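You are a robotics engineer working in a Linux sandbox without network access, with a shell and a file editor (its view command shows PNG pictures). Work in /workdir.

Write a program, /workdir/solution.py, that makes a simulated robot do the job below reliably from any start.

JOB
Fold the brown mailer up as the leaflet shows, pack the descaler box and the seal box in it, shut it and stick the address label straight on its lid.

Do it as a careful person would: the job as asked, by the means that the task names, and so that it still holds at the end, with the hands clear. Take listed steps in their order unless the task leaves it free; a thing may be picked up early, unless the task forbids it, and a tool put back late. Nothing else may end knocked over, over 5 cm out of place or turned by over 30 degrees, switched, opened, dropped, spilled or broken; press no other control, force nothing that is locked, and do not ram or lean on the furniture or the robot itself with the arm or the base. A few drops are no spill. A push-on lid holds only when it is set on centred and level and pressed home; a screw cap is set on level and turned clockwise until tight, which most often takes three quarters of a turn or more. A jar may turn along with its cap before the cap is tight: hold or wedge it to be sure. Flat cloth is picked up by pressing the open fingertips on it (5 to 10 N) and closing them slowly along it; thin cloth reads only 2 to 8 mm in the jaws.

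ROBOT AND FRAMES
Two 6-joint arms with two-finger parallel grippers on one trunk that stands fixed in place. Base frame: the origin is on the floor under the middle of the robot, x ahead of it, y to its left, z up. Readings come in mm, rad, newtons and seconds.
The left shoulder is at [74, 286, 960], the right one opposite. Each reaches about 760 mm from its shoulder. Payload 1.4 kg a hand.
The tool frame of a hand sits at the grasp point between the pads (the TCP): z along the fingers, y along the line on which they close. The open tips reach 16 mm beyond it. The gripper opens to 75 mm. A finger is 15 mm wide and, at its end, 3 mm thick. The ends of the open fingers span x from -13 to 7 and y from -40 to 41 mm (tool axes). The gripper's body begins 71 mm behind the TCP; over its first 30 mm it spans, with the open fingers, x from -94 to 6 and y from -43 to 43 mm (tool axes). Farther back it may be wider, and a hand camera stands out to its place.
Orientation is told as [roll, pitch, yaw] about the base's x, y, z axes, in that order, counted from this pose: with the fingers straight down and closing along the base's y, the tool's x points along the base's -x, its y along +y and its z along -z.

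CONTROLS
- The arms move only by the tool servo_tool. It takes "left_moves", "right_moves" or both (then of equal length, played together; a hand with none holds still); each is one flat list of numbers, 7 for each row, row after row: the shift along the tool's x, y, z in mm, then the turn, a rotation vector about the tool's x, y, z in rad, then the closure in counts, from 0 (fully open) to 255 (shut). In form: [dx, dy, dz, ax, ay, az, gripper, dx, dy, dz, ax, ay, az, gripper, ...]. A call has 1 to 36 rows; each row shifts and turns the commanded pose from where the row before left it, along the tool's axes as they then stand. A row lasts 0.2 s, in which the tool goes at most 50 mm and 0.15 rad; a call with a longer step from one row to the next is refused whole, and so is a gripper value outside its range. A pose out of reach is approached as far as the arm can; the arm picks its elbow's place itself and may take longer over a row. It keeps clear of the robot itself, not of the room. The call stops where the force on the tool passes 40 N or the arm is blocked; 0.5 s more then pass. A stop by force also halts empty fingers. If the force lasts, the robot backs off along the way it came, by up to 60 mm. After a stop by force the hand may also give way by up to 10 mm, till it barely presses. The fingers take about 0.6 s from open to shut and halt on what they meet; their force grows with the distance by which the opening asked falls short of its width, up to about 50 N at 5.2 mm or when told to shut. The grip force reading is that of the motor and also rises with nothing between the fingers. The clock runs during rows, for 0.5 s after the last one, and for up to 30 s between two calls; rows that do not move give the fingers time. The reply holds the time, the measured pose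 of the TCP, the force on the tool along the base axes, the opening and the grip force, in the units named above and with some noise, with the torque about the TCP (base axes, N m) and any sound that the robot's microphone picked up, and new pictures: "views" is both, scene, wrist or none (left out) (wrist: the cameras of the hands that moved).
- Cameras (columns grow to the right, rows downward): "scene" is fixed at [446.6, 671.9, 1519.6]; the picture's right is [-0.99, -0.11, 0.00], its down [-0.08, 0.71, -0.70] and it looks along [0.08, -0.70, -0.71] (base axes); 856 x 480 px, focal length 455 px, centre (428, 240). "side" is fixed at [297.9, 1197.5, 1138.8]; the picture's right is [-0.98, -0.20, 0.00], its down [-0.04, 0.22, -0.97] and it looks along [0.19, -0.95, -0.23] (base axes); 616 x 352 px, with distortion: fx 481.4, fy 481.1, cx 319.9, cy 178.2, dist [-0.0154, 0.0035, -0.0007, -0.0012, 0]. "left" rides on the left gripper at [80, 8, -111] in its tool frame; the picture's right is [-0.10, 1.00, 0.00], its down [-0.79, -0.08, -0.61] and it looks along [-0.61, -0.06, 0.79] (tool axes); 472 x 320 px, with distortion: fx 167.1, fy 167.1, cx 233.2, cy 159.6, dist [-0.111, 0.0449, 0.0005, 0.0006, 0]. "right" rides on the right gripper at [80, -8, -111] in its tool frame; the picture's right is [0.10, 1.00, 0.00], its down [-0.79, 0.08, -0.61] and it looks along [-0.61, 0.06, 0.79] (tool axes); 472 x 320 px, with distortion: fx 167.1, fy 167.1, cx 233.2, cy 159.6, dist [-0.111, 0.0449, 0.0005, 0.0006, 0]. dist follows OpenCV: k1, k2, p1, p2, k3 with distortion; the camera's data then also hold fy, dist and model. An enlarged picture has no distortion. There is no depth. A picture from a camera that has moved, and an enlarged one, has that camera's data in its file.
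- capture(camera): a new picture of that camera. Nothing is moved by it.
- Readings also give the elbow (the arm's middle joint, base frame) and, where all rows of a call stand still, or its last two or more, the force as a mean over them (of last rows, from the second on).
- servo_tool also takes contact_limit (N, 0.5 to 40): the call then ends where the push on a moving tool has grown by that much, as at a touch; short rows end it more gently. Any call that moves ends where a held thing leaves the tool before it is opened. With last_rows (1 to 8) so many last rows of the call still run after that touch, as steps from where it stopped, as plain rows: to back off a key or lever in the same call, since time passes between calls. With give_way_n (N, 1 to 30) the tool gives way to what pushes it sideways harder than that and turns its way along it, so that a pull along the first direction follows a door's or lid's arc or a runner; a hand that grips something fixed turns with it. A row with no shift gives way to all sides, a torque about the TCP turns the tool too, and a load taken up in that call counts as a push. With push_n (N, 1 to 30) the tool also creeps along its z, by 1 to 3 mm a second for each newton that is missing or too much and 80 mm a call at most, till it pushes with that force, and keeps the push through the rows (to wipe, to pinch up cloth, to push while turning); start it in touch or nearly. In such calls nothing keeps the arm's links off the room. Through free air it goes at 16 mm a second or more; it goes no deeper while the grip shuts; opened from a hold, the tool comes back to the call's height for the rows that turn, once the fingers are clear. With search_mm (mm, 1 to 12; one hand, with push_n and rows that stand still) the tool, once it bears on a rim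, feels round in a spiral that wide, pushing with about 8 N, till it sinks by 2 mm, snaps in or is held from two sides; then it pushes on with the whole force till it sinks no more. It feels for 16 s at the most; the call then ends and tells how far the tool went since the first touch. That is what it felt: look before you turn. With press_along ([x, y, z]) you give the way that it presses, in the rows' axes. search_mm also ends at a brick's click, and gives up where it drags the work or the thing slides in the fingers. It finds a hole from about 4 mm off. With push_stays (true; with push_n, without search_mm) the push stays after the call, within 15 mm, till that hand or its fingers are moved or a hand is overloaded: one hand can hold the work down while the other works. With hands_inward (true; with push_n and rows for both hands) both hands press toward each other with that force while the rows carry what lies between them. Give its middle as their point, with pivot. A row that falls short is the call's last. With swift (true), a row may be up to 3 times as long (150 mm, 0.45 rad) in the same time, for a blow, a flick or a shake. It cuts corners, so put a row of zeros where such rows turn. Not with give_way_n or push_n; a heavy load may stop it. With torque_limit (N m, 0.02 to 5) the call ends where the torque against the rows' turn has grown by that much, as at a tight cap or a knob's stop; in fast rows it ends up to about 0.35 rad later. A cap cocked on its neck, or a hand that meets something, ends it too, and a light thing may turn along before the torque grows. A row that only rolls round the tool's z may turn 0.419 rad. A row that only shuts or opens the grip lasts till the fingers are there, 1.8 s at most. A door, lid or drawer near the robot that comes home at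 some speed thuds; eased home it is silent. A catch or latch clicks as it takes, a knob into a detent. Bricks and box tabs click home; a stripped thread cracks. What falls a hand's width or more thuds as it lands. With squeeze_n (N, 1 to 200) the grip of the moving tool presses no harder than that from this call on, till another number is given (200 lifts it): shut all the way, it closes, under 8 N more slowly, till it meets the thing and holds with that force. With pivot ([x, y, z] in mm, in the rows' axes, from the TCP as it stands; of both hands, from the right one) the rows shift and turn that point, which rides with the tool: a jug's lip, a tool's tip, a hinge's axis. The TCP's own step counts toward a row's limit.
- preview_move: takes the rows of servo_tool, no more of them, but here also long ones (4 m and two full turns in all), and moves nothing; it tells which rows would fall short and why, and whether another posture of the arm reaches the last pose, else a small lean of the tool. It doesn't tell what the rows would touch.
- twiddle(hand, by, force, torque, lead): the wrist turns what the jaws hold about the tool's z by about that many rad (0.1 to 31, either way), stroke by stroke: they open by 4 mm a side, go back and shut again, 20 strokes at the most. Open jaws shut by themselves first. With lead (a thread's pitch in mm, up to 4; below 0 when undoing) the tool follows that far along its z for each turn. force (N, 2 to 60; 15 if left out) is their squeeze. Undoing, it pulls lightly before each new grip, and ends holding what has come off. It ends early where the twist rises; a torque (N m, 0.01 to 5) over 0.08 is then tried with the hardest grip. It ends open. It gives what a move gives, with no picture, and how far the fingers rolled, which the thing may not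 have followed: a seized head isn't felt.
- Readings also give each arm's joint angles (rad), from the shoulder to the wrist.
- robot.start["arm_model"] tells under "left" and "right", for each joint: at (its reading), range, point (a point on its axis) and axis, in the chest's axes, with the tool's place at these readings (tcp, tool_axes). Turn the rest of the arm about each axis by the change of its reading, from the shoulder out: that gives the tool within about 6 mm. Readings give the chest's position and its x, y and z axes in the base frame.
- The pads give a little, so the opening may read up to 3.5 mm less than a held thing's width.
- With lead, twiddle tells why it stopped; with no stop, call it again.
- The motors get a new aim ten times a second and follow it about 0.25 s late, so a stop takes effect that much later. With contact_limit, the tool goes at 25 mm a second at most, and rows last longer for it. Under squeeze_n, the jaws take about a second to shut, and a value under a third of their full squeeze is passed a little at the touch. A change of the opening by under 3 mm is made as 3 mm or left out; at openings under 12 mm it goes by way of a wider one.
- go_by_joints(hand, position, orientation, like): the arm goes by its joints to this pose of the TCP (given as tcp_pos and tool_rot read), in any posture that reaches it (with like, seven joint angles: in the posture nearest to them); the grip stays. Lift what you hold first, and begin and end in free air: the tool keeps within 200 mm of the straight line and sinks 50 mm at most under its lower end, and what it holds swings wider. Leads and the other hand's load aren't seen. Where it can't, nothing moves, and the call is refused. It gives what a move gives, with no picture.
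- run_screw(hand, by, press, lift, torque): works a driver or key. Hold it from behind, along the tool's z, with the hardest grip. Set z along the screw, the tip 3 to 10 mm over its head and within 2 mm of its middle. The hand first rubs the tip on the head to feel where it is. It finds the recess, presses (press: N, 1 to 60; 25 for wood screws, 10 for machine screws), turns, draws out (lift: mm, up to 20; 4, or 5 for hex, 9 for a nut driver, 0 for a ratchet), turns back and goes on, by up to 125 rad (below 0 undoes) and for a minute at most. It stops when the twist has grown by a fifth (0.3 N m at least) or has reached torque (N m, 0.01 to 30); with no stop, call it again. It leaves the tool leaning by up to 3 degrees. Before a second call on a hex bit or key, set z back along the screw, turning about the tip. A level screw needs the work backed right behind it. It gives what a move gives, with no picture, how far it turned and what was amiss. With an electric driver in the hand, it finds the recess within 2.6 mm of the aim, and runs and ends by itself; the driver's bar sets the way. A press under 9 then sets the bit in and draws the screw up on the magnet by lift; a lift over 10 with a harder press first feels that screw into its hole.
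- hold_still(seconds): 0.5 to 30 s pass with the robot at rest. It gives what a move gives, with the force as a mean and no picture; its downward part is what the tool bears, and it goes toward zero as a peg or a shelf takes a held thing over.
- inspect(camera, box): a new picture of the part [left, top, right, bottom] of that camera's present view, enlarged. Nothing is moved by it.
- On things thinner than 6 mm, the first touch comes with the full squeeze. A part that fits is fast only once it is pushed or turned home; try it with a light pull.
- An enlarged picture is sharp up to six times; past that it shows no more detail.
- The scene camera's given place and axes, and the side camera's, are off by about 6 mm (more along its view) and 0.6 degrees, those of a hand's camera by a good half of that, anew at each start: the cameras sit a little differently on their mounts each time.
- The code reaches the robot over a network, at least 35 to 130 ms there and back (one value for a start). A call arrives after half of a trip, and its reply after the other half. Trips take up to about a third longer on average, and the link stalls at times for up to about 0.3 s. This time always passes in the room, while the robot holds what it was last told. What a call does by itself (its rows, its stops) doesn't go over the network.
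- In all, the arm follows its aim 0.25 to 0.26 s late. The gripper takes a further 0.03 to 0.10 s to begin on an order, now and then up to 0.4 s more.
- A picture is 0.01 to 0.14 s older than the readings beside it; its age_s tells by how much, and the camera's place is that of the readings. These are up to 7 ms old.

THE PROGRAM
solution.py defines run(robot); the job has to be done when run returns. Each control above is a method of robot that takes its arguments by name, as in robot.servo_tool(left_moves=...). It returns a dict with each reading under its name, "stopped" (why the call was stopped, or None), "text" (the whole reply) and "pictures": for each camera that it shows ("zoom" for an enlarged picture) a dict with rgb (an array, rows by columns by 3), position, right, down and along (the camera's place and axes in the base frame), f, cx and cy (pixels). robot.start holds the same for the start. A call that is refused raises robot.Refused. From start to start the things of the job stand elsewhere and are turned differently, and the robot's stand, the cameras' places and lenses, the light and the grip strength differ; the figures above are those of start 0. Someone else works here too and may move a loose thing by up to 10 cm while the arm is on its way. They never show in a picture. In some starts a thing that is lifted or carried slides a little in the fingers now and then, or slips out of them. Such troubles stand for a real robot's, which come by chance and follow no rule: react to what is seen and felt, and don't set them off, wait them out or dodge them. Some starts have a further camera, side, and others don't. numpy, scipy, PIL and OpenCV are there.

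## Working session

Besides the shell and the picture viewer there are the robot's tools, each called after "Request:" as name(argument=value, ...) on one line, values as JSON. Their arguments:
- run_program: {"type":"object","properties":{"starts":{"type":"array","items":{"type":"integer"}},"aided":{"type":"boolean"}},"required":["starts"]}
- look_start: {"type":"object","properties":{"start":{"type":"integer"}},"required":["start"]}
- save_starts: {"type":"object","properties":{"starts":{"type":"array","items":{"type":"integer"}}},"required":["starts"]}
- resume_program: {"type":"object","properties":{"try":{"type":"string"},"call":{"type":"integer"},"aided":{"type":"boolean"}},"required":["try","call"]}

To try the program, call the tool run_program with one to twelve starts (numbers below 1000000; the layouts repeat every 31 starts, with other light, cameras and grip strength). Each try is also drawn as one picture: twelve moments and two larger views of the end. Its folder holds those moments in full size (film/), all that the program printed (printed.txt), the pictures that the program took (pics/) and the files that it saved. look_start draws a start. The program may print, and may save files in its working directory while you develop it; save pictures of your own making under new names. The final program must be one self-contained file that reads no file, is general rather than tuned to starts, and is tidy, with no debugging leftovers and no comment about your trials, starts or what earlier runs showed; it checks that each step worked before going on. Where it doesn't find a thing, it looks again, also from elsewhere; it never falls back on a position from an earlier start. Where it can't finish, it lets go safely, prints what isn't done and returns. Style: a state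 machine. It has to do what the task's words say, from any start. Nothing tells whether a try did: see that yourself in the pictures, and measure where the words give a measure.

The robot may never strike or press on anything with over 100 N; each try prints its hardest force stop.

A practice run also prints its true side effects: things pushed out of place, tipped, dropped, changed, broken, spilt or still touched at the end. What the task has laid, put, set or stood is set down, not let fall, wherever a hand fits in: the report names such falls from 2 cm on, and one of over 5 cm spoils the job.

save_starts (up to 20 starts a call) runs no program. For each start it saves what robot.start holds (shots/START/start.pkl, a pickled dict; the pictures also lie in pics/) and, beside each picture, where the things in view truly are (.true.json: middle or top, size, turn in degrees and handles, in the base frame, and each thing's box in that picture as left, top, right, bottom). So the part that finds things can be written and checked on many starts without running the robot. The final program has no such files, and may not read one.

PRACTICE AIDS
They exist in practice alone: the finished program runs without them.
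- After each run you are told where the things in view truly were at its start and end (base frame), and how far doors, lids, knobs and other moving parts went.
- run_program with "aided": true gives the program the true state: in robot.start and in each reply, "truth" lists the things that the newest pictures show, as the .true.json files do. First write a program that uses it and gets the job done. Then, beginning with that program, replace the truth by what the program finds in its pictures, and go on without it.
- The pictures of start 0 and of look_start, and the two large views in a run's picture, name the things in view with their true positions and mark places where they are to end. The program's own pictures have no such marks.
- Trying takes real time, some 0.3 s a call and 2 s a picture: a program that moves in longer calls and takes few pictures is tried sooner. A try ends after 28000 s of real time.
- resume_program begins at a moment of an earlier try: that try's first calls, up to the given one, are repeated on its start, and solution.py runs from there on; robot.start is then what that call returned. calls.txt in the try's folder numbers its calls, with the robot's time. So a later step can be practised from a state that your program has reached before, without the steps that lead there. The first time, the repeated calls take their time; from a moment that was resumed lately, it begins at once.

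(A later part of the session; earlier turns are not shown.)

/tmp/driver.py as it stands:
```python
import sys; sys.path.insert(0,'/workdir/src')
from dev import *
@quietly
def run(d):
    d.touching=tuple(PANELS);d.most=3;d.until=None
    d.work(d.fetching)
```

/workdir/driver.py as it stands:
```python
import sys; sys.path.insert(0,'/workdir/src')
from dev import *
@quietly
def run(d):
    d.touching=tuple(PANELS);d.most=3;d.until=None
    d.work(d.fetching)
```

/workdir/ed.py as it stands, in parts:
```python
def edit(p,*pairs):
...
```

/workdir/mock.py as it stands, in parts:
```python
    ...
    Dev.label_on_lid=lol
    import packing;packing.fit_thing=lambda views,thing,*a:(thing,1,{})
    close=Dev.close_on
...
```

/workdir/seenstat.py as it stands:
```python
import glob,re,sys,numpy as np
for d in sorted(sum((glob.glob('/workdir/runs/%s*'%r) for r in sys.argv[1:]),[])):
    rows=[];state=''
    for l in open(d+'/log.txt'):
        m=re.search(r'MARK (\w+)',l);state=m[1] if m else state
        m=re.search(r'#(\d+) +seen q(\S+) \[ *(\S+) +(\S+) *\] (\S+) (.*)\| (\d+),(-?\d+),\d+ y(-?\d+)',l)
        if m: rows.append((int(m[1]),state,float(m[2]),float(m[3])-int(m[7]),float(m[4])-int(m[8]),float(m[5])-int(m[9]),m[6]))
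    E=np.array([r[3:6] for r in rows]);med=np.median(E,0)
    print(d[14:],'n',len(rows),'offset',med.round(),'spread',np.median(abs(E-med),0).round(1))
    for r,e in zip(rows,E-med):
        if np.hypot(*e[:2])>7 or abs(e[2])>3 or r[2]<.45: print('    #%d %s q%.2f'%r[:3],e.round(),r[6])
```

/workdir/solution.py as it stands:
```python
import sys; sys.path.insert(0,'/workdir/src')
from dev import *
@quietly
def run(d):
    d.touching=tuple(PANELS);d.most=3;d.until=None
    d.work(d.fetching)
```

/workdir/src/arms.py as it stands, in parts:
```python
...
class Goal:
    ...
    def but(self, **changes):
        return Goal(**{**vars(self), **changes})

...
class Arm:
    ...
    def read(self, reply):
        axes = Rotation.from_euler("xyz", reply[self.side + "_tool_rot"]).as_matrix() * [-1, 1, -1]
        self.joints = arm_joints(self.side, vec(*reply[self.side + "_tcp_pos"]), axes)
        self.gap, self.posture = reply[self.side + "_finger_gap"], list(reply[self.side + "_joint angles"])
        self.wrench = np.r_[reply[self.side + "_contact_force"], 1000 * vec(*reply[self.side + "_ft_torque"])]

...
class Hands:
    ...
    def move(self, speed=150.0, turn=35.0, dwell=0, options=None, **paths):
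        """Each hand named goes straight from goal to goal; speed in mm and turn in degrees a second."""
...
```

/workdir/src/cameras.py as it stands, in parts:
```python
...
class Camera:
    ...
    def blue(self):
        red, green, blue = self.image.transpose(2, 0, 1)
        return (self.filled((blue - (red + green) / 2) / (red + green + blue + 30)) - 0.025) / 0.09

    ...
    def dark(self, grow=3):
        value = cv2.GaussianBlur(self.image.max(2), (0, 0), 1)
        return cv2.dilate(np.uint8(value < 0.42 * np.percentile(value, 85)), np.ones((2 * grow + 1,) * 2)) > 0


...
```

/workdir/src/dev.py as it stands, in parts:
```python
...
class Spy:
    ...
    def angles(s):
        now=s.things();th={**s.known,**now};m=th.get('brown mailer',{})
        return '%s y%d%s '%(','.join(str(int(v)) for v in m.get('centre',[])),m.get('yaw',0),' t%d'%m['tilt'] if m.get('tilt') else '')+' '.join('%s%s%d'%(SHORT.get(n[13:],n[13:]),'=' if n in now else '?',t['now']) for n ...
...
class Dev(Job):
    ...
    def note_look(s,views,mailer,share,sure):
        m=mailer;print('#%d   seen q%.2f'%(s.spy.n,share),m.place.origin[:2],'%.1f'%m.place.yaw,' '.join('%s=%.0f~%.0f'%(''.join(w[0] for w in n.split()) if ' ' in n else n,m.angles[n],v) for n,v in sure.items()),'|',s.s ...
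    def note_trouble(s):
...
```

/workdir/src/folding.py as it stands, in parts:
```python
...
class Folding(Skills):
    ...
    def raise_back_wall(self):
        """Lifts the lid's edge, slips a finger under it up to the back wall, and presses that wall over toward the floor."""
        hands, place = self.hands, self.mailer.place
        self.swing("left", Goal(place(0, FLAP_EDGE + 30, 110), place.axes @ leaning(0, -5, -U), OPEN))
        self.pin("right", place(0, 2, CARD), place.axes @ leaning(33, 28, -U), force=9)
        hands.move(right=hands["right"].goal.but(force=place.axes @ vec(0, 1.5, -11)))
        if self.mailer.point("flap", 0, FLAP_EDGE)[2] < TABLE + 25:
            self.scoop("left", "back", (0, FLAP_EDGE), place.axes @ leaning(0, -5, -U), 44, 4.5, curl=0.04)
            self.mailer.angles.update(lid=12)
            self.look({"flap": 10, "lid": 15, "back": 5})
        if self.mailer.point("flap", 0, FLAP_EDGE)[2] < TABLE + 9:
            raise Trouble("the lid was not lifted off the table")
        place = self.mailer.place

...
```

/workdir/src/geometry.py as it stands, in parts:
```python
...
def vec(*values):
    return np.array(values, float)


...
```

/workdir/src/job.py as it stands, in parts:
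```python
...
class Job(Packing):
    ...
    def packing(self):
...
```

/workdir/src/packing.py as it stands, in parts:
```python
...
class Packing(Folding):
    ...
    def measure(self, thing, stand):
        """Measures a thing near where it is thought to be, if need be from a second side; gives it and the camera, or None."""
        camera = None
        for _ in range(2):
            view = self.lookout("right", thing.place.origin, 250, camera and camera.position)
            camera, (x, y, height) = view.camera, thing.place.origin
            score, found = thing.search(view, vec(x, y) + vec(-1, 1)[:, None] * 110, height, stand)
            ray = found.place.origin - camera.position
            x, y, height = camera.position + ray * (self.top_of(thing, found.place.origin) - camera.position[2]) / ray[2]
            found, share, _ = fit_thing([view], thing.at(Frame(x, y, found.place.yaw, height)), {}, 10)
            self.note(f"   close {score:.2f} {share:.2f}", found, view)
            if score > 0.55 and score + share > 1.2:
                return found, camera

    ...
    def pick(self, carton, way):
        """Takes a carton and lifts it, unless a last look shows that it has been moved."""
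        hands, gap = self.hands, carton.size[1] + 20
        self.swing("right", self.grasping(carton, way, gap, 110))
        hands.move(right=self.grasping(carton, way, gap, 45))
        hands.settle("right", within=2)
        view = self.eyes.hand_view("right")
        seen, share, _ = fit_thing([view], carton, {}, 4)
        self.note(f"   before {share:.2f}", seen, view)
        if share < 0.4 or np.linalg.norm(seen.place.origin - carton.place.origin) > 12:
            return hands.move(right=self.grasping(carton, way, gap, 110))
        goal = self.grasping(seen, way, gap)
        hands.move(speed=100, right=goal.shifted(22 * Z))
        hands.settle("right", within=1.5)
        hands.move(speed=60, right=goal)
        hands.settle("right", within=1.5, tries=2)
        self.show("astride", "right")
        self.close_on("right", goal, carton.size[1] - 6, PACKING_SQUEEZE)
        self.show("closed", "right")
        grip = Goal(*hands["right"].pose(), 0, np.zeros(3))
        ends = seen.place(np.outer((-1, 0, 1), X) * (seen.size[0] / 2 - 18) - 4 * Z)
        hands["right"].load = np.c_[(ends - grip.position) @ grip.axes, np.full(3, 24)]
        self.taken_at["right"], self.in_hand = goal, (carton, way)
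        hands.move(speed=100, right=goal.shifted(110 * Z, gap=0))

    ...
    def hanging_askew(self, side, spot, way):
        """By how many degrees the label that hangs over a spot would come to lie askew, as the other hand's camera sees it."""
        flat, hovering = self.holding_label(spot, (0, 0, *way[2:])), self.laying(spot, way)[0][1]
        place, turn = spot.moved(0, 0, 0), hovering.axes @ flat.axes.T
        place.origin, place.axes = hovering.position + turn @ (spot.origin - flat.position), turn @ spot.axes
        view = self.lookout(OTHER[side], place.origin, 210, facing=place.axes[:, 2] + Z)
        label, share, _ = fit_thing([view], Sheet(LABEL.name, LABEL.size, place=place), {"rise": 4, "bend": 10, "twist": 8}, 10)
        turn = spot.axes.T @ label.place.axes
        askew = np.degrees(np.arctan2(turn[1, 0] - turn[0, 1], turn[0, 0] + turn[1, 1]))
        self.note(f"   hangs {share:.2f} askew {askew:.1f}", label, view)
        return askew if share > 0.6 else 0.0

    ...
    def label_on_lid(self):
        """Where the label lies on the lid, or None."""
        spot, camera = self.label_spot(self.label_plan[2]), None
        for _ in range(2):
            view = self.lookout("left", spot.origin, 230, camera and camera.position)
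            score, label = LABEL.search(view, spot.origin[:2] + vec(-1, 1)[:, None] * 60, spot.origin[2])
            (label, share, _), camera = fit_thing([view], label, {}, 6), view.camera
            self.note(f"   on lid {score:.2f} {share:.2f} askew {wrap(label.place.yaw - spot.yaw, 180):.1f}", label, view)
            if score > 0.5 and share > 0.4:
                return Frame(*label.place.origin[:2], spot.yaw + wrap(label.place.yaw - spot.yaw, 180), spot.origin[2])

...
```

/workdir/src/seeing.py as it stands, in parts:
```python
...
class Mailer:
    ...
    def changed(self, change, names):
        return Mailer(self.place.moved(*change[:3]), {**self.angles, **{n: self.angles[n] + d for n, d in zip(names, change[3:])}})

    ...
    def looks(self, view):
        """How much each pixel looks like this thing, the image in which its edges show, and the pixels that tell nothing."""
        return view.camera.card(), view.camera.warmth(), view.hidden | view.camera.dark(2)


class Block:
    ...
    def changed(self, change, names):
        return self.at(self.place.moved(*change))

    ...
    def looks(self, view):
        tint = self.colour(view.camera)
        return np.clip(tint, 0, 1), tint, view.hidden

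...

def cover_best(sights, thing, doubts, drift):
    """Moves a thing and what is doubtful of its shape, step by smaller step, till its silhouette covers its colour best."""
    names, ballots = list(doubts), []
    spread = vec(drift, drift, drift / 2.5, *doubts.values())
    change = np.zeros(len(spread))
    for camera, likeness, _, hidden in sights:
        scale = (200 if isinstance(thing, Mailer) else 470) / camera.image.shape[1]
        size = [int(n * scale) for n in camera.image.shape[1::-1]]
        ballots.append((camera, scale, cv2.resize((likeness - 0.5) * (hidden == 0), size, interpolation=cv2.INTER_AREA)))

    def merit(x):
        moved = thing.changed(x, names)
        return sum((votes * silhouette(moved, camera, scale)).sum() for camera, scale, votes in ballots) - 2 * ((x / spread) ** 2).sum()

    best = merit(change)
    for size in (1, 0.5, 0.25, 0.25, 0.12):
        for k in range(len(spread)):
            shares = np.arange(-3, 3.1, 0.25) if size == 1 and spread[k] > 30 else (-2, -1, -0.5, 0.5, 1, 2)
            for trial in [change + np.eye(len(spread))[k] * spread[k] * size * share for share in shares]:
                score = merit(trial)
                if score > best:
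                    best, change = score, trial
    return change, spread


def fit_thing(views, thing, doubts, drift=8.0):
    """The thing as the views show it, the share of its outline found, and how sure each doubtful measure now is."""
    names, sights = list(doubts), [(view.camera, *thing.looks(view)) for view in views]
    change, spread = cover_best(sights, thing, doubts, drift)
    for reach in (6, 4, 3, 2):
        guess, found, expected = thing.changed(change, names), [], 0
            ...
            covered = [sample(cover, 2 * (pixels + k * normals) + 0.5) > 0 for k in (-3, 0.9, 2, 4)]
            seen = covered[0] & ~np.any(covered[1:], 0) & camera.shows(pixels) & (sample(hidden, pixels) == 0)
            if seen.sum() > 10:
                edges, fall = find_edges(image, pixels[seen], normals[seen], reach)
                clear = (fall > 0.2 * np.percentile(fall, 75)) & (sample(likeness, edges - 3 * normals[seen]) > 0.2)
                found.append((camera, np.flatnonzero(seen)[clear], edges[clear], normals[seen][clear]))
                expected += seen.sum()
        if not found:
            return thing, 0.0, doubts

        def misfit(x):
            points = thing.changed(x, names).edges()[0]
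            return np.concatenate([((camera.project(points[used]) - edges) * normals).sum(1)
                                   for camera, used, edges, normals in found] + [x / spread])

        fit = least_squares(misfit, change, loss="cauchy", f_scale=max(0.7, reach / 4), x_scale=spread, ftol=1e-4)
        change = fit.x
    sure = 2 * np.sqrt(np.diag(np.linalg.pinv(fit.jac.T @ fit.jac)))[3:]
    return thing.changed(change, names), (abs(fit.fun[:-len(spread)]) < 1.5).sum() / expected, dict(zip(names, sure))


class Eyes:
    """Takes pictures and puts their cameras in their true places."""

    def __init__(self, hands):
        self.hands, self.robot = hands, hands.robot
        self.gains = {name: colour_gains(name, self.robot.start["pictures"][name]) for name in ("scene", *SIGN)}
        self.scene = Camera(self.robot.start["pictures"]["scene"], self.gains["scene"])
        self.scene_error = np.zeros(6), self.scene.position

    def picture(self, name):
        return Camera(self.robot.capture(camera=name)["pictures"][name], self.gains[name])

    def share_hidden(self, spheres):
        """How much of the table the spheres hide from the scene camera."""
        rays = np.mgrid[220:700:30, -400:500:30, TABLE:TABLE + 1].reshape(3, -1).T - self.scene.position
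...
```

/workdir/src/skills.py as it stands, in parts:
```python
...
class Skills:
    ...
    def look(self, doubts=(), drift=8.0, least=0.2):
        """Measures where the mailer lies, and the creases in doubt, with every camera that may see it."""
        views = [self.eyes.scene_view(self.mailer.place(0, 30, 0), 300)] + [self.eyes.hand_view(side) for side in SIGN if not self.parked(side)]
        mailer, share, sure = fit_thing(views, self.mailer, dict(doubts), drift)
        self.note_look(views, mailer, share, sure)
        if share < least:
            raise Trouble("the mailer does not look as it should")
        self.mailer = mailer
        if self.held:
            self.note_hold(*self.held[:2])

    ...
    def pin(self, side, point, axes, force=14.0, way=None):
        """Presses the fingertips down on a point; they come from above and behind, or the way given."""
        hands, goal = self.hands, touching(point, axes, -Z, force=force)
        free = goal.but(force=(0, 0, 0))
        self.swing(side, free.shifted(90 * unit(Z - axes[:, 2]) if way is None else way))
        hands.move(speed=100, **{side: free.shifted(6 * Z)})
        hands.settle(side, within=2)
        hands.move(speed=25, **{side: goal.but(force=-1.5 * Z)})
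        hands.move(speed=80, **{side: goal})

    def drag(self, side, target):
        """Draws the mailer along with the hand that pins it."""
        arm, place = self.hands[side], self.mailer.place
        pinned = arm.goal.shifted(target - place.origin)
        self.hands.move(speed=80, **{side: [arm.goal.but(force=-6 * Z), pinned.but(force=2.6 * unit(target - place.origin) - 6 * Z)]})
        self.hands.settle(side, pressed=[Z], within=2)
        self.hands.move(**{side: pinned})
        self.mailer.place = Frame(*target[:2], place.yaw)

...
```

View /workdir/pics/m.png

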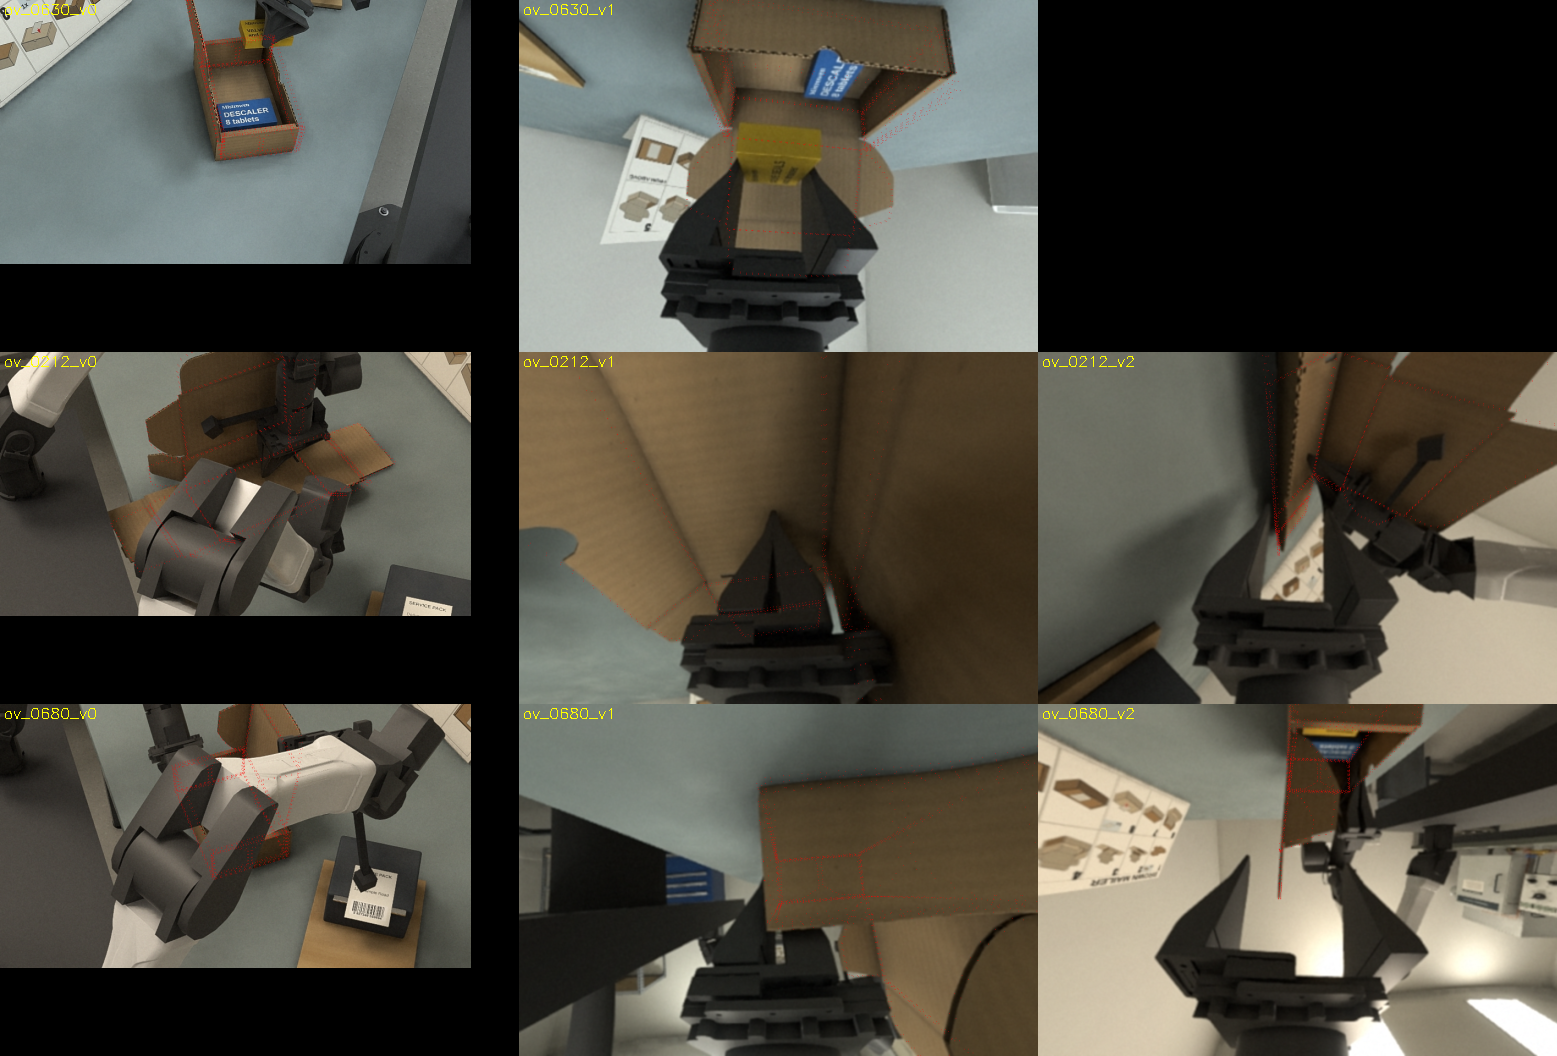

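```bash
cd /workdir && python3 - <<'EOF'
from ed import edit
edit('src/seeing.py',
("view.hidden | view.camera.dark(2)\n","view.hidden | view.camera.dark(2) | (cv2.dilate(view.camera.blue(), np.ones((9, 9))) > 0.6)\n"),
('''def cover_best(sights, thing, doubts, drift):
    """Moves a thing and what is doubtful of its shape, step by smaller step, till its silhouette covers its colour best."""
    names, ballots = list(doubts), []
    spread = vec(drift, drift, drift / 2.5, *doubts.values())
    change = np.zeros(len(spread))
''','''def cover_best(sights, thing, names, spread):
    """Moves a thing and what is doubtful of its shape, step by smaller step, till its silhouette covers its colour best."""
    change, ballots = np.zeros(len(spread)), []
'''),
('''    return change, spread


def fit_thing(views, thing, doubts, drift=8.0):
    """The thing as the views show it, the share of its outline found, and how sure each doubtful measure now is."""
    names, sights = list(doubts), [(view.camera, *thing.looks(view)) for view in views]
    change, spread = cover_best(sights, thing, doubts, drift)
''','''    return change


def fit_outline(sights, thing, names, spread):
    """The thing with its outline laid on the edges in the pictures, and the share of that outline that was found."""
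    change = cover_best(sights, thing, names, spread)
'''),
("            return thing, 0.0, doubts\n","            return thing, 0.0\n"),
(("    sure = 2 * np.sqrt","class Eyes"),'''    return thing.changed(change, names), (abs(fit.fun[:-len(spread)]) < 1.5).sum() / expected


def fit_thing(views, thing, doubts, drift=8.0):
    """The thing as the views show it, and the share of its outline found; the doubts tell how far each measure may be off.
    Where the fit is poor, the thing is also sought closer to where it should be, and farther from there."""
    sights, best = [(view.camera, *thing.looks(view)) for view in views], (thing, -1.0)
    for reach in (drift, drift / 4, drift + 30):
        found, share = fit_outline(sights, thing, list(doubts), vec(reach, reach, min(10, reach / 2.5), *doubts.values()))
        if share > best[1] + 0.08:
            best = found, share
        if best[1] > 0.6:
            break
    return best


'''))
edit('src/skills.py',("mailer, share, sure = fit_thing","mailer, share = fit_thing"),("self.note_look(views, mailer, share, sure)","self.note_look(views, mailer, share, doubts)"),
('''    def drag(self, side, target):''','''    def bear_down(self, side, goal):
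        """Presses with a hand that is in touch; where its arm counts as blocked by that, a little softer or harder."""
        for share in (1, 0.85, 1.15, 0.7):
            self.hands.move(speed=80, **{side: goal.but(force=share * goal.force)})
            if self.hands[side].goal.force.any():
                break

    def drag(self, side, target):'''),
('''        hands.move(speed=80, **{side: goal})

    def bear_down''','''        self.bear_down(side, goal)

    def bear_down'''))
edit('src/folding.py',('''hands.move(right=hands["right"].goal.but(force=place.axes @ vec(0, 1.5, -11)))''','''self.bear_down("right", hands["right"].goal.but(force=place.axes @ vec(0, 1.5, -11)))'''))
edit('src/dev.py',("""'%s=%.0f~%.0f'%(''.join(w[0] for w in n.split()) if ' ' in n else n,m.angles[n],v) for n,v in sure.items())""","""'%s=%.0f'%(''.join(w[0] for w in n.split()) if ' ' in n else n,m.angles[n]) for n in sure)"""))
s=open('src/packing.py').read()
s=s.replace("found, share, _ = fit_thing","found, share = fit_thing").replace("seen, share, _ = fit_thing","seen, share = fit_thing").replace("label, share, _ = fit_thing","label, share = fit_thing").replace("(label, share, _), camera","(label, share), camera")
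open('src/packing.py','w').write(s)
s=open('mock.py').read().replace("(thing,1,{})","(thing,1)");open('mock.py','w').write(s)
EOF
grep -n "fit_thing" src/*.py | cut -c1-150; sed -n '/def resync/,/def bent/p' src/arms.py
```

```text
src/packing.py:43:            found, share = fit_thing([view], thing.at(Frame(x, y, found.place.yaw, height)), {}, 10)
src/packing.py:158:        seen, share = fit_thing([view], carton, {}, 4)
src/packing.py:310:        label, share = fit_thing([view], Sheet(LABEL.name, LABEL.size, place=place), {"rise": 4, "bend": 10, "twist": 8}, 10)
src/packing.py:367:            (label, share), camera = fit_thing([view], label, {}, 6), view.camera
src/seeing.py:210:def fit_thing(views, thing, doubts, drift=8.0):
src/skills.py:129:        mailer, share = fit_thing(views, self.mailer, dict(doubts), drift)
    def resync(self):
        """Takes the aim from the readings: it lies as far beyond the joints as it must to make the force that is read."""
        force = -self.wrench[:3] * (np.linalg.norm(self.wrench[:3]) > BLOCKED)
        self.aim, self.trim = self.joints + SERVO_GIVE * (force @ jacobian(self.side, self.joints, np.zeros(3))[:3]), np.zeros(6)
        self.goal = Goal(*self.pose(), gap=getattr(self, "goal", self).gap, at=np.zeros(3))

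    def bent(self, joints):
```

```bash
cd /workdir && cp driver.py solution.py && timeout 500 python3 mock.py 13 2>&1 | tail -2
```

```text
MOCK shutting lift_off 184 {'right feeder': -7}
mock done []
```

Request:
run_program(starts=[70,71,72,76,79,80], aided=true)

```text
start 70: the program ran to its end; ended at 1332 s after 848 calls; force stops 0; side effects: none; picture: runs/112_start70/film.png
truly, at the start (base frame, mm): brown mailer middle [446.0, 314.0, 741.0], turned -100.0 degrees; descaler box middle [635.0, -55.0, 762.0], turned 163.0 degrees; brown mailer inside top [450.0, 313.0, 743.0], turned -100.0 degrees; seal box middle [611.0, -137.0, 761.0], turned 163.0 degrees; address label middle [583.0, -231.0, 827.0], turned 163.0 degrees; brown mailer right front ear middle [334.0, 210.0, 741.0], turned to -0.0 degrees (shut 90.0, open 0.0); brown mailer right inner wall middle [411.0, 118.0, 741.0], turned to 0.0 degrees (shut 90.0, open 0.0); brown mailer right wall top middle [417.0, 152.0, 741.0], turned to 0.0 degrees (shut 90.0, open 0.0); brown mailer right outer wall middle [423.0, 186.0, 741.0], turned to 0.0 degrees (shut 90.0, open 0.0); brown mailer front wall middle [355.0, 330.0, 741.0], turned to 0.0 degrees (shut 90.0, open 0.0); brown mailer right back ear middle [514.0, 177.0, 741.0], turned to 0.0 degrees (shut 90.0, open 0.0); brown mailer back wall middle [538.0, 297.0, 741.0], turned to -0.0 degrees (shut 90.0, open 0.0); brown mailer left front ear middle [378.0, 451.0, 741.0], turned to -0.0 degrees (shut 90.0, open 0.0); brown mailer right lid wing middle [609.0, 172.0, 741.0], turned to 0.0 degrees (shut 90.0, open 0.0); label feeder middle [572.0, -267.0, 789.0], turned 163.0 degrees; brown mailer left outer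 wall middle [469.0, 442.0, 741.0], turned to 0.0 degrees (shut 90.0, open 0.0)
truly, at the end (base frame, mm): brown mailer middle [359.0, 202.0, 741.0], turned -88.0 degrees; descaler box middle [344.0, 230.0, 753.0], turned -177.0 degrees; brown mailer inside top [363.0, 202.0, 743.0], turned -88.0 degrees; seal box middle [347.0, 166.0, 752.0], turned -177.0 degrees; address label middle [364.0, 186.0, 813.0], turned -89.0 degrees; brown mailer left wall top middle [356.0, 297.0, 805.0], turned to 81.1 degrees (shut 90.0, open 0.0); brown mailer left front ear middle [321.0, 296.0, 772.0], turned to 89.5 degrees (shut 90.0, open 0.0); brown mailer left lid wing middle [353.0, 288.0, 789.0], turned to 90.1 degrees (shut 90.0, open 0.0); brown mailer left outer wall middle [356.0, 300.0, 773.0], turned to 89.6 degrees (shut 90.0, open 0.0); brown mailer left inner wall middle [356.0, 293.0, 775.0], turned to 98.2 degrees (shut 90.0, open 0.0); brown mailer left back ear middle [389.0, 298.0, 771.0], turned to 89.6 degrees (shut 90.0, open 0.0); brown mailer tuck flap middle [300.0, 200.0, 792.0], turned to 97.0 degrees (shut 90.0, open 0.0); brown mailer front wall middle [297.0, 200.0, 773.0], turned to 89.2 degrees (shut 90.0, open 0.0); brown mailer lid middle [360.0, 202.0, 812.0], turned to 81.4 degrees (shut 90.0, open 0.0)
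truly, parts that move: brown mailer right front ear turns from 90 (shut) to 0 (open) degrees: -0 at the start, -2.2 to 150.6 on the way, 89.5 at the end; brown mailer right inner wall turns from 90 (shut) to 0 (open) degrees: 0 at the start, 0 to 110.2 on the way, 94.3 at the end; brown mailer right wall top turns from 90 (shut) to 0 (open) degrees: 0 at the start, 0 to 99.1 on the way, 85 at the end; brown mailer right outer wall turns from 90 (shut) to 0 (open) degrees: 0 at the start, -0.1 to 90.4 on the way, 89.6 at the end; brown mailer front wall turns from 90 (shut) to 0 (open) degrees: 0 at the start, 0 to 135.8 on the way, 89.2 at the end; brown mailer right back ear turns from 90 (shut) to 0 (open) degrees: 0 at the start, -73.8 to 148.8 on the way, 89.6 at the end; brown mailer back wall turns from 90 (shut) to 0 (open) degrees: -0 at the start, -0 to 161.7 on the way, 91.2 at the end; brown mailer left front ear turns from 90 (shut) to 0 (open) degrees: -0 at the start, -2.2 to 151.3 on the way, 89.5 at the end
reached
checking

start 71: the program ran to its end; ended at 1427 s after 900 calls; force stops 0; side effects: none; picture: runs/112_start71/film.png
truly, at the start (base frame, mm): brown mailer middle [477.0, 306.0, 741.0], turned -79.0 degrees; descaler box middle [486.0, -86.0, 762.0], turned -118.0 degrees; brown mailer inside top [480.0, 306.0, 743.0], turned -79.0 degrees; seal box middle [561.0, -125.0, 761.0], turned -118.0 degrees; address label middle [648.0, -171.0, 827.0], turned -118.0 degrees; brown mailer front wall middle [385.0, 288.0, 741.0], turned to 0.0 degrees (shut 90.0, open 0.0); brown mailer right front ear middle [409.0, 168.0, 741.0], turned to -0.0 degrees (shut 90.0, open 0.0); brown mailer left front ear middle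 [364.0, 409.0, 741.0], turned to -0.0 degrees (shut 90.0, open 0.0); brown mailer right outer wall middle [501.0, 178.0, 741.0], turned to 0.0 degrees (shut 90.0, open 0.0); brown mailer right wall top middle [508.0, 144.0, 741.0], turned to 0.0 degrees (shut 90.0, open 0.0); brown mailer right inner wall middle [514.0, 110.0, 741.0], turned to 0.0 degrees (shut 90.0, open 0.0); brown mailer left outer wall middle [452.0, 433.0, 741.0], turned to 0.0 degrees (shut 90.0, open 0.0); brown mailer back wall middle [568.0, 323.0, 741.0], turned to -0.0 degrees (shut 90.0, open 0.0); brown mailer left wall top middle [446.0, 467.0, 741.0], turned to 0.0 degrees (shut 90.0, open 0.0); brown mailer right back ear middle [590.0, 203.0, 741.0], turned to 0.0 degrees (shut 90.0, open 0.0); brown mailer left inner wall middle [439.0, 501.0, 741.0], turned to 0.0 degrees (shut 90.0, open 0.0)
truly, at the end (base frame, mm): brown mailer middle [376.0, 198.0, 741.0], turned -86.0 degrees; descaler box middle [372.0, 229.0, 753.0], turned -176.0 degrees; brown mailer inside top [380.0, 198.0, 743.0], turned -86.0 degrees; seal box middle [374.0, 163.0, 752.0], turned -176.0 degrees; address label middle [378.0, 187.0, 804.0], turned -86.0 degrees
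truly, parts that move: brown mailer front wall turns from 90 (shut) to 0 (open) degrees: 0 at the start, 0 to 136.6 on the way, 89.2 at the end; brown mailer right front ear turns from 90 (shut) to 0 (open) degrees: -0 at the start, -3.6 to 151.3 on the way, 89.5 at the end; brown mailer left front ear turns from 90 (shut) to 0 (open) degrees: -0 at the start, -3.6 to 145.6 on the way, 89.5 at the end; brown mailer right outer wall turns from 90 (shut) to 0 (open) degrees: 0 at the start, 0 to 90.4 on the way, 89.6 at the end; brown mailer right wall top turns from 90 (shut) to 0 (open) degrees: 0 at the start, 0 to 99.3 on the way, 82.8 at the end; brown mailer right inner wall turns from 90 (shut) to 0 (open) degrees: 0 at the start, 0 to 110.9 on the way, 96.5 at the end; brown mailer left outer wall turns from 90 (shut) to 0 (open) degrees: 0 at the start, -0.3 to 90.4 on the way, 89.6 at the end; brown mailer back wall turns from 90 (shut) to 0 (open) degrees: -0 at the start, -0 to 160.7 on the way, 91.2 at the end
reached
checking
#842 sticking_label: a move was cut short: row 1 (row 1: the arm would meet the other arm; short by 5.0 mm and

start 72: the program ran to its end; ended at 566 s after 341 calls; force stops 0; side effects: none; picture: runs/112_start72/film.png
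truly, at the start (base frame, mm): brown mailer middle [416.0, 331.0, 741.0], turned -117.0 degrees; descaler box middle [459.0, -102.0, 762.0], turned -83.0 degrees; brown mailer inside top [420.0, 329.0, 743.0], turned -117.0 degrees; seal box middle [544.0, -91.0, 761.0], turned -83.0 degrees; address label middle [641.0, -78.0, 827.0], turned -83.0 degrees; brown mailer right front ear middle [280.0, 263.0, 741.0], turned to -0.0 degrees (shut 90.0, open 0.0); brown mailer right outer wall middle [358.0, 215.0, 741.0], turned to 0.0 degrees (shut 90.0, open 0.0); brown mailer right wall top middle [342.0, 184.0, 741.0], turned to 0.0 degrees (shut 90.0, open 0.0); brown mailer right inner wall middle [327.0, 153.0, 741.0], turned to 0.0 degrees (shut 90.0, open 0.0); brown mailer front wall middle [334.0, 373.0, 741.0], turned to 0.0 degrees (shut 90.0, open 0.0); brown mailer right back ear middle [443.0, 181.0, 741.0], turned to 0.0 degrees (shut 90.0, open 0.0); brown mailer back wall middle [500.0, 289.0, 741.0], turned to -0.0 degrees (shut 90.0, open 0.0); brown mailer right lid wing middle [532.0, 149.0, 741.0], turned to 0.0 degrees (shut 90.0, open 0.0); brown mailer left front ear middle [390.0, 482.0, 741.0], turned to -0.0 degrees (shut 90.0, open 0.0); brown mailer left outer wall middle [475.0, 447.0, 741.0], turned to 0.0 degrees (shut 90.0, open 0.0); brown mailer lid middle [581.0, 248.0, 741.0], turned to 0.0 degrees (shut 90.0, open 0.0)
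truly, at the end (base frame, mm): brown mailer middle [372.0, 408.0, 742.0], turned 30.0 degrees; descaler box middle [459.0, -102.0, 762.0], turned -83.0 degrees; brown mailer inside top [370.0, 412.0, 743.0], turned 30.0 degrees; seal box middle [544.0, -91.0, 761.0], turned -83.0 degrees; address label middle [641.0, -78.0, 827.0], turned -83.0 degrees; brown mailer tuck flap middle [310.0, 513.0, 923.0], turned to -75.2 degrees (shut 90.0, open 0.0); brown mailer left lid wing middle [235.0, 423.0, 864.0], turned to -0.0 degrees (shut 90.0, open 0.0); brown mailer lid middle [330.0, 479.0, 863.0], turned to -2.5 degrees (shut 90.0, open 0.0); brown mailer right lid wing middle [425.0, 535.0, 864.0], turned to -0.3 degrees (shut 90.0, open 0.0); brown mailer left back ear middle [230.0, 421.0, 769.0], turned to -38.4 degrees (shut 90.0, open 0.0); brown mailer back wall middle [338.0, 465.0, 773.0], turned to 81.3 degrees (shut 90.0, open 0.0); brown mailer left outer wall middle [260.0, 342.0, 742.0], turned to 0.4 degrees (shut 90.0, open 0.0); brown mailer right back ear middle [431.0, 538.0, 769.0], turned to -38.0 degrees (shut 90.0, open 0.0); brown mailer left wall top middle [230.0, 325.0, 742.0], turned to 1.2 degrees (shut 90.0, open 0.0); brown mailer left inner wall middle [200.0, 307.0, 743.0], turned to 0.7 degrees (shut 90.0, open 0.0); brown mailer left front ear middle [313.0, 267.0, 742.0], turned to 1.2 degrees (shut 90.0, open 0.0)
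truly, parts that move: brown mailer right front ear turns from 90 (shut) to 0 (open) degrees: -0 at the start, -0 to 0.2 on the way, 0.2 at the end; brown mailer right outer wall turns from 90 (shut) to 0 (open) degrees: 0 at the start, 0 to 0.1 on the way, 0 at the end; brown mailer right wall top turns from 90 (shut) to 0 (open) degrees: 0 at the start, 0 to 0 on the way, -0 at the end; brown mailer right inner wall turns from 90 (shut) to 0 (open) degrees: 0 at the start, 0 to 0 on the way, -0 at the end; brown mailer front wall turns from 90 (shut) to 0 (open) degrees: 0 at the start, -0.4 to 3.6 on the way, 0 at the end; brown mailer right back ear turns from 90 (shut) to 0 (open) degrees: 0 at the start, -77.3 to 0.1 on the way, -38 at the end; brown mailer back wall turns from 90 (shut) to 0 (open) degrees: -0 at the start, -0 to 162 on the way, 81.3 at the end; brown mailer right lid wing turns from 90 (shut) to 0 (open) degrees: 0 at the start, -0.3 to 0 on the way, -0.3 at the end
reached
raising_front
#312 raising_front: the front wall was not lifted
#330 raising_front: the left hand cannot reach [308. 608. 884.]
#340 raising_front: the left hand cannot reach [291. 571. 927.]

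start 76: the program ran to its end; ended at 1401 s after 883 calls; force stops 0; side effects: none; picture: runs/112_start76/film.png
truly, at the start (base frame, mm): brown mailer middle [419.0, 181.0, 741.0], turned -73.0 degrees; descaler box middle [482.0, -337.0, 762.0], turned -52.0 degrees; brown mailer inside top [423.0, 182.0, 743.0], turned -73.0 degrees; seal box middle [549.0, -285.0, 761.0], turned -52.0 degrees; address label middle [626.0, -224.0, 827.0], turned -52.0 degrees; brown mailer front wall middle [330.0, 154.0, 741.0], turned to 0.0 degrees (shut 90.0, open 0.0); brown mailer right front ear middle [367.0, 37.0, 741.0], turned to -0.0 degrees (shut 90.0, open 0.0); brown mailer right outer wall middle [457.0, 57.0, 741.0], turned to 0.0 degrees (shut 90.0, open 0.0); brown mailer left front ear middle [296.0, 272.0, 741.0], turned to -0.0 degrees (shut 90.0, open 0.0); brown mailer right wall top middle [467.0, 23.0, 741.0], turned to 0.0 degrees (shut 90.0, open 0.0); brown mailer left outer wall middle [381.0, 306.0, 741.0], turned to 0.0 degrees (shut 90.0, open 0.0); brown mailer right inner wall middle [477.0, -10.0, 741.0], turned to 0.0 degrees (shut 90.0, open 0.0); brown mailer back wall middle [508.0, 208.0, 741.0], turned to -0.0 degrees (shut 90.0, open 0.0); brown mailer left wall top middle [371.0, 339.0, 741.0], turned to 0.0 degrees (shut 90.0, open 0.0); brown mailer right back ear middle [542.0, 91.0, 741.0], turned to 0.0 degrees (shut 90.0, open 0.0); brown mailer left inner wall middle [361.0, 372.0, 741.0], turned to 0.0 degrees (shut 90.0, open 0.0)
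truly, at the end (base frame, mm): brown mailer middle [357.0, 194.0, 741.0], turned -85.0 degrees; descaler box middle [350.0, 224.0, 753.0], turned 3.0 degrees; brown mailer inside top [361.0, 195.0, 743.0], turned -85.0 degrees; seal box middle [361.0, 162.0, 752.0], turned 6.0 degrees; address label middle [360.0, 189.0, 804.0], turned -86.0 degrees; brown mailer left wall top middle [349.0, 289.0, 805.0], turned to 81.0 degrees (shut 90.0, open 0.0); brown mailer left front ear middle [315.0, 286.0, 772.0], turned to 89.5 degrees (shut 90.0, open 0.0); brown mailer left outer wall middle [349.0, 292.0, 773.0], turned to 89.6 degrees (shut 90.0, open 0.0); brown mailer left inner wall middle [350.0, 285.0, 775.0], turned to 98.3 degrees (shut 90.0, open 0.0); brown mailer left lid wing middle [350.0, 280.0, 779.0], turned to 91.5 degrees (shut 90.0, open 0.0); brown mailer left back ear middle [383.0, 292.0, 771.0], turned to 89.6 degrees (shut 90.0, open 0.0); brown mailer lid middle [357.0, 194.0, 802.0], turned to 91.2 degrees (shut 90.0, open 0.0); brown mailer front wall middle [295.0, 189.0, 773.0], turned to 89.3 degrees (shut 90.0, open 0.0); brown mailer tuck flap middle [298.0, 190.0, 772.0], turned to 88.4 degrees (shut 90.0, open 0.0); brown mailer back wall middle [418.0, 199.0, 773.0], turned to 91.0 degrees (shut 90.0, open 0.0)
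truly, parts that move: brown mailer front wall turns from 90 (shut) to 0 (open) degrees: 0 at the start, 0 to 135.2 on the way, 89.3 at the end; brown mailer right front ear turns from 90 (shut) to 0 (open) degrees: -0 at the start, -1.3 to 153.6 on the way, 89.6 at the end; brown mailer right outer wall turns from 90 (shut) to 0 (open) degrees: 0 at the start, 0 to 90.4 on the way, 89.6 at the end; brown mailer left front ear turns from 90 (shut) to 0 (open) degrees: -0 at the start, -1.3 to 148.5 on the way, 89.5 at the end; brown mailer right wall top turns from 90 (shut) to 0 (open) degrees: 0 at the start, 0 to 82.1 on the way, 79.8 at the end; brown mailer left outer wall turns from 90 (shut) to 0 (open) degrees: 0 at the start, -1 to 90.4 on the way, 89.6 at the end; brown mailer right inner wall turns from 90 (shut) to 0 (open) degrees: 0 at the start, 0 to 112.3 on the way, 99.5 at the end; brown mailer back wall turns from 90 (shut) to 0 (open) degrees: -0 at the start, -0 to 162.6 on the way, 91 at the end
reached
checking
#571 packing: a move was cut short: stopped in row 6 (right hand): the held thing left the tool; the com

start 79: the program ran to its end; ended at 1395 s after 896 calls; force stops 0; side effects: none; picture: runs/112_start79/film.png
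truly, at the start (base frame, mm): brown mailer middle [316.0, 205.0, 741.0], turned -138.0 degrees; descaler box middle [379.0, -149.0, 762.0], turned -100.0 degrees; brown mailer inside top [319.0, 202.0, 743.0], turned -138.0 degrees; seal box middle [463.0, -163.0, 761.0], turned -100.0 degrees; address label middle [559.0, -180.0, 827.0], turned -100.0 degrees; brown mailer back wall middle [379.0, 136.0, 741.0], turned to -0.0 degrees (shut 90.0, open 0.0); brown mailer right back ear middle [287.0, 55.0, 741.0], turned to 0.0 degrees (shut 90.0, open 0.0); brown mailer right outer wall middle [220.0, 118.0, 741.0], turned to 0.0 degrees (shut 90.0, open 0.0); brown mailer right wall top middle [194.0, 95.0, 741.0], turned to 0.0 degrees (shut 90.0, open 0.0); brown mailer lid middle [440.0, 68.0, 741.0], turned to 0.0 degrees (shut 90.0, open 0.0); brown mailer front wall middle [254.0, 274.0, 741.0], turned to 0.0 degrees (shut 90.0, open 0.0); brown mailer right lid wing middle [359.0, -7.0, 741.0], turned to 0.0 degrees (shut 90.0, open 0.0); brown mailer right inner wall middle [168.0, 72.0, 741.0], turned to 0.0 degrees (shut 90.0, open 0.0); brown mailer right front ear middle [164.0, 191.0, 741.0], turned to -0.0 degrees (shut 90.0, open 0.0); brown mailer left back ear middle [468.0, 219.0, 741.0], turned to 0.0 degrees (shut 90.0, open 0.0); brown mailer left outer wall middle [413.0, 292.0, 741.0], turned to 0.0 degrees (shut 90.0, open 0.0)
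truly, at the end (base frame, mm): brown mailer middle [357.0, 199.0, 741.0], turned -88.0 degrees; descaler box middle [357.0, 228.0, 753.0], turned -177.0 degrees; brown mailer inside top [361.0, 199.0, 743.0], turned -88.0 degrees; seal box middle [355.0, 162.0, 752.0], turned -177.0 degrees; address label middle [362.0, 187.0, 804.0], turned -88.0 degrees
truly, parts that move: brown mailer back wall turns from 90 (shut) to 0 (open) degrees: -0 at the start, -0 to 162.8 on the way, 91 at the end; brown mailer right back ear turns from 90 (shut) to 0 (open) degrees: 0 at the start, -78.8 to 143.7 on the way, 89.6 at the end; brown mailer right outer wall turns from 90 (shut) to 0 (open) degrees: 0 at the start, 0 to 90.4 on the way, 89.7 at the end; brown mailer right wall top turns from 90 (shut) to 0 (open) degrees: 0 at the start, 0 to 81.3 on the way, 78.6 at the end; brown mailer lid turns from 90 (shut) to 0 (open) degrees: 0 at the start, -33.9 to 91.2 on the way, 91.2 at the end; brown mailer front wall turns from 90 (shut) to 0 (open) degrees: 0 at the start, 0 to 135.8 on the way, 89.3 at the end; brown mailer right lid wing turns from 90 (shut) to 0 (open) degrees: 0 at the start, 0 to 171.4 on the way, 91.8 at the end; brown mailer right inner wall turns from 90 (shut) to 0 (open) degrees: 0 at the start, -2.4 to 112.7 on the way, 100.6 at the end
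reached
checking

start 80: the program ran to its end; ended at 415 s after 240 calls; force stops 0; side effects: none; picture: runs/112_start80/film.png
truly, at the start (base frame, mm): brown mailer middle [415.0, 218.0, 741.0], turned -47.0 degrees; descaler box middle [577.0, -299.0, 762.0], turned 67.0 degrees; brown mailer inside top [418.0, 221.0, 743.0], turned -47.0 degrees; seal box middle [499.0, -266.0, 761.0], turned 67.0 degrees; address label middle [408.0, -229.0, 827.0], turned 67.0 degrees; brown mailer front wall middle [347.0, 154.0, 741.0], turned to 0.0 degrees (shut 90.0, open 0.0); brown mailer left front ear middle [264.0, 244.0, 741.0], turned to -0.0 degrees (shut 90.0, open 0.0); brown mailer right front ear middle [432.0, 66.0, 741.0], turned to -0.0 degrees (shut 90.0, open 0.0); label feeder middle [373.0, -214.0, 789.0], turned 67.0 degrees; brown mailer left outer wall middle [326.0, 313.0, 741.0], turned to 0.0 degrees (shut 90.0, open 0.0); brown mailer left wall top middle [302.0, 338.0, 741.0], turned to 0.0 degrees (shut 90.0, open 0.0); brown mailer right outer wall middle [504.0, 124.0, 741.0], turned to 0.0 degrees (shut 90.0, open 0.0); brown mailer left inner wall middle [278.0, 363.0, 741.0], turned to 0.0 degrees (shut 90.0, open 0.0); brown mailer right wall top middle [528.0, 98.0, 741.0], turned to 0.0 degrees (shut 90.0, open 0.0); service pack board middle [471.0, -255.0, 746.0], turned 67.0 degrees; brown mailer back wall middle [483.0, 282.0, 741.0], turned to -0.0 degrees (shut 90.0, open 0.0)
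truly, at the end (base frame, mm): brown mailer middle [287.0, 557.0, 742.0], turned 90.0 degrees; descaler box middle [577.0, -299.0, 762.0], turned 67.0 degrees; brown mailer inside top [283.0, 557.0, 743.0], turned 90.0 degrees; seal box middle [499.0, -266.0, 761.0], turned 67.0 degrees; address label middle [408.0, -229.0, 827.0], turned 67.0 degrees; brown mailer tuck flap middle [172.0, 557.0, 943.0], turned to -24.0 degrees (shut 90.0, open 0.0); brown mailer left lid wing middle [202.0, 447.0, 863.0], turned to -0.0 degrees (shut 90.0, open 0.0); brown mailer lid middle [202.0, 557.0, 862.0], turned to -2.3 degrees (shut 90.0, open 0.0); brown mailer left back ear middle [203.0, 442.0, 768.0], turned to -40.9 degrees (shut 90.0, open 0.0); brown mailer back wall middle [220.0, 557.0, 773.0], turned to 79.8 degrees (shut 90.0, open 0.0); brown mailer right lid wing middle [202.0, 668.0, 863.0], turned to -0.1 degrees (shut 90.0, open 0.0); brown mailer left outer wall middle [288.0, 427.0, 742.0], turned to -0.0 degrees (shut 90.0, open 0.0); brown mailer left wall top middle [288.0, 392.0, 742.0], turned to 1.0 degrees (shut 90.0, open 0.0); brown mailer left inner wall middle [288.0, 358.0, 743.0], turned to 1.1 degrees (shut 90.0, open 0.0); brown mailer right back ear middle [203.0, 673.0, 768.0], turned to -40.4 degrees (shut 90.0, open 0.0); brown mailer left front ear middle [379.0, 435.0, 742.0], turned to 1.1 degrees (shut 90.0, open 0.0)
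truly, parts that move: brown mailer front wall turns from 90 (shut) to 0 (open) degrees: 0 at the start, 0 to 2.3 on the way, -0 at the end; brown mailer left front ear turns from 90 (shut) to 0 (open) degrees: -0 at the start, -0 to 9 on the way, 1.1 at the end; brown mailer right front ear turns from 90 (shut) to 0 (open) degrees: -0 at the start, -0 to 0.3 on the way, 0.3 at the end; brown mailer left outer wall turns from 90 (shut) to 0 (open) degrees: 0 at the start, 0 to 7.6 on the way, -0 at the end; brown mailer left wall top turns from 90 (shut) to 0 (open) degrees: 0 at the start, 0 to 1.2 on the way, 1 at the end; brown mailer right outer wall turns from 90 (shut) to 0 (open) degrees: 0 at the start, 0 to 0.4 on the way, 0 at the end; brown mailer left inner wall turns from 90 (shut) to 0 (open) degrees: 0 at the start, 0 to 1.1 on the way, 1.1 at the end; brown mailer right wall top turns from 90 (shut) to 0 (open) degrees: 0 at the start, 0 to 0 on the way, -0 at the end
reached
raising_front
#209 raising_front: the front wall was not lifted
#226 raising_front: the mailer does not look as it should
#239 raising_front: the mailer does not look as it should
```

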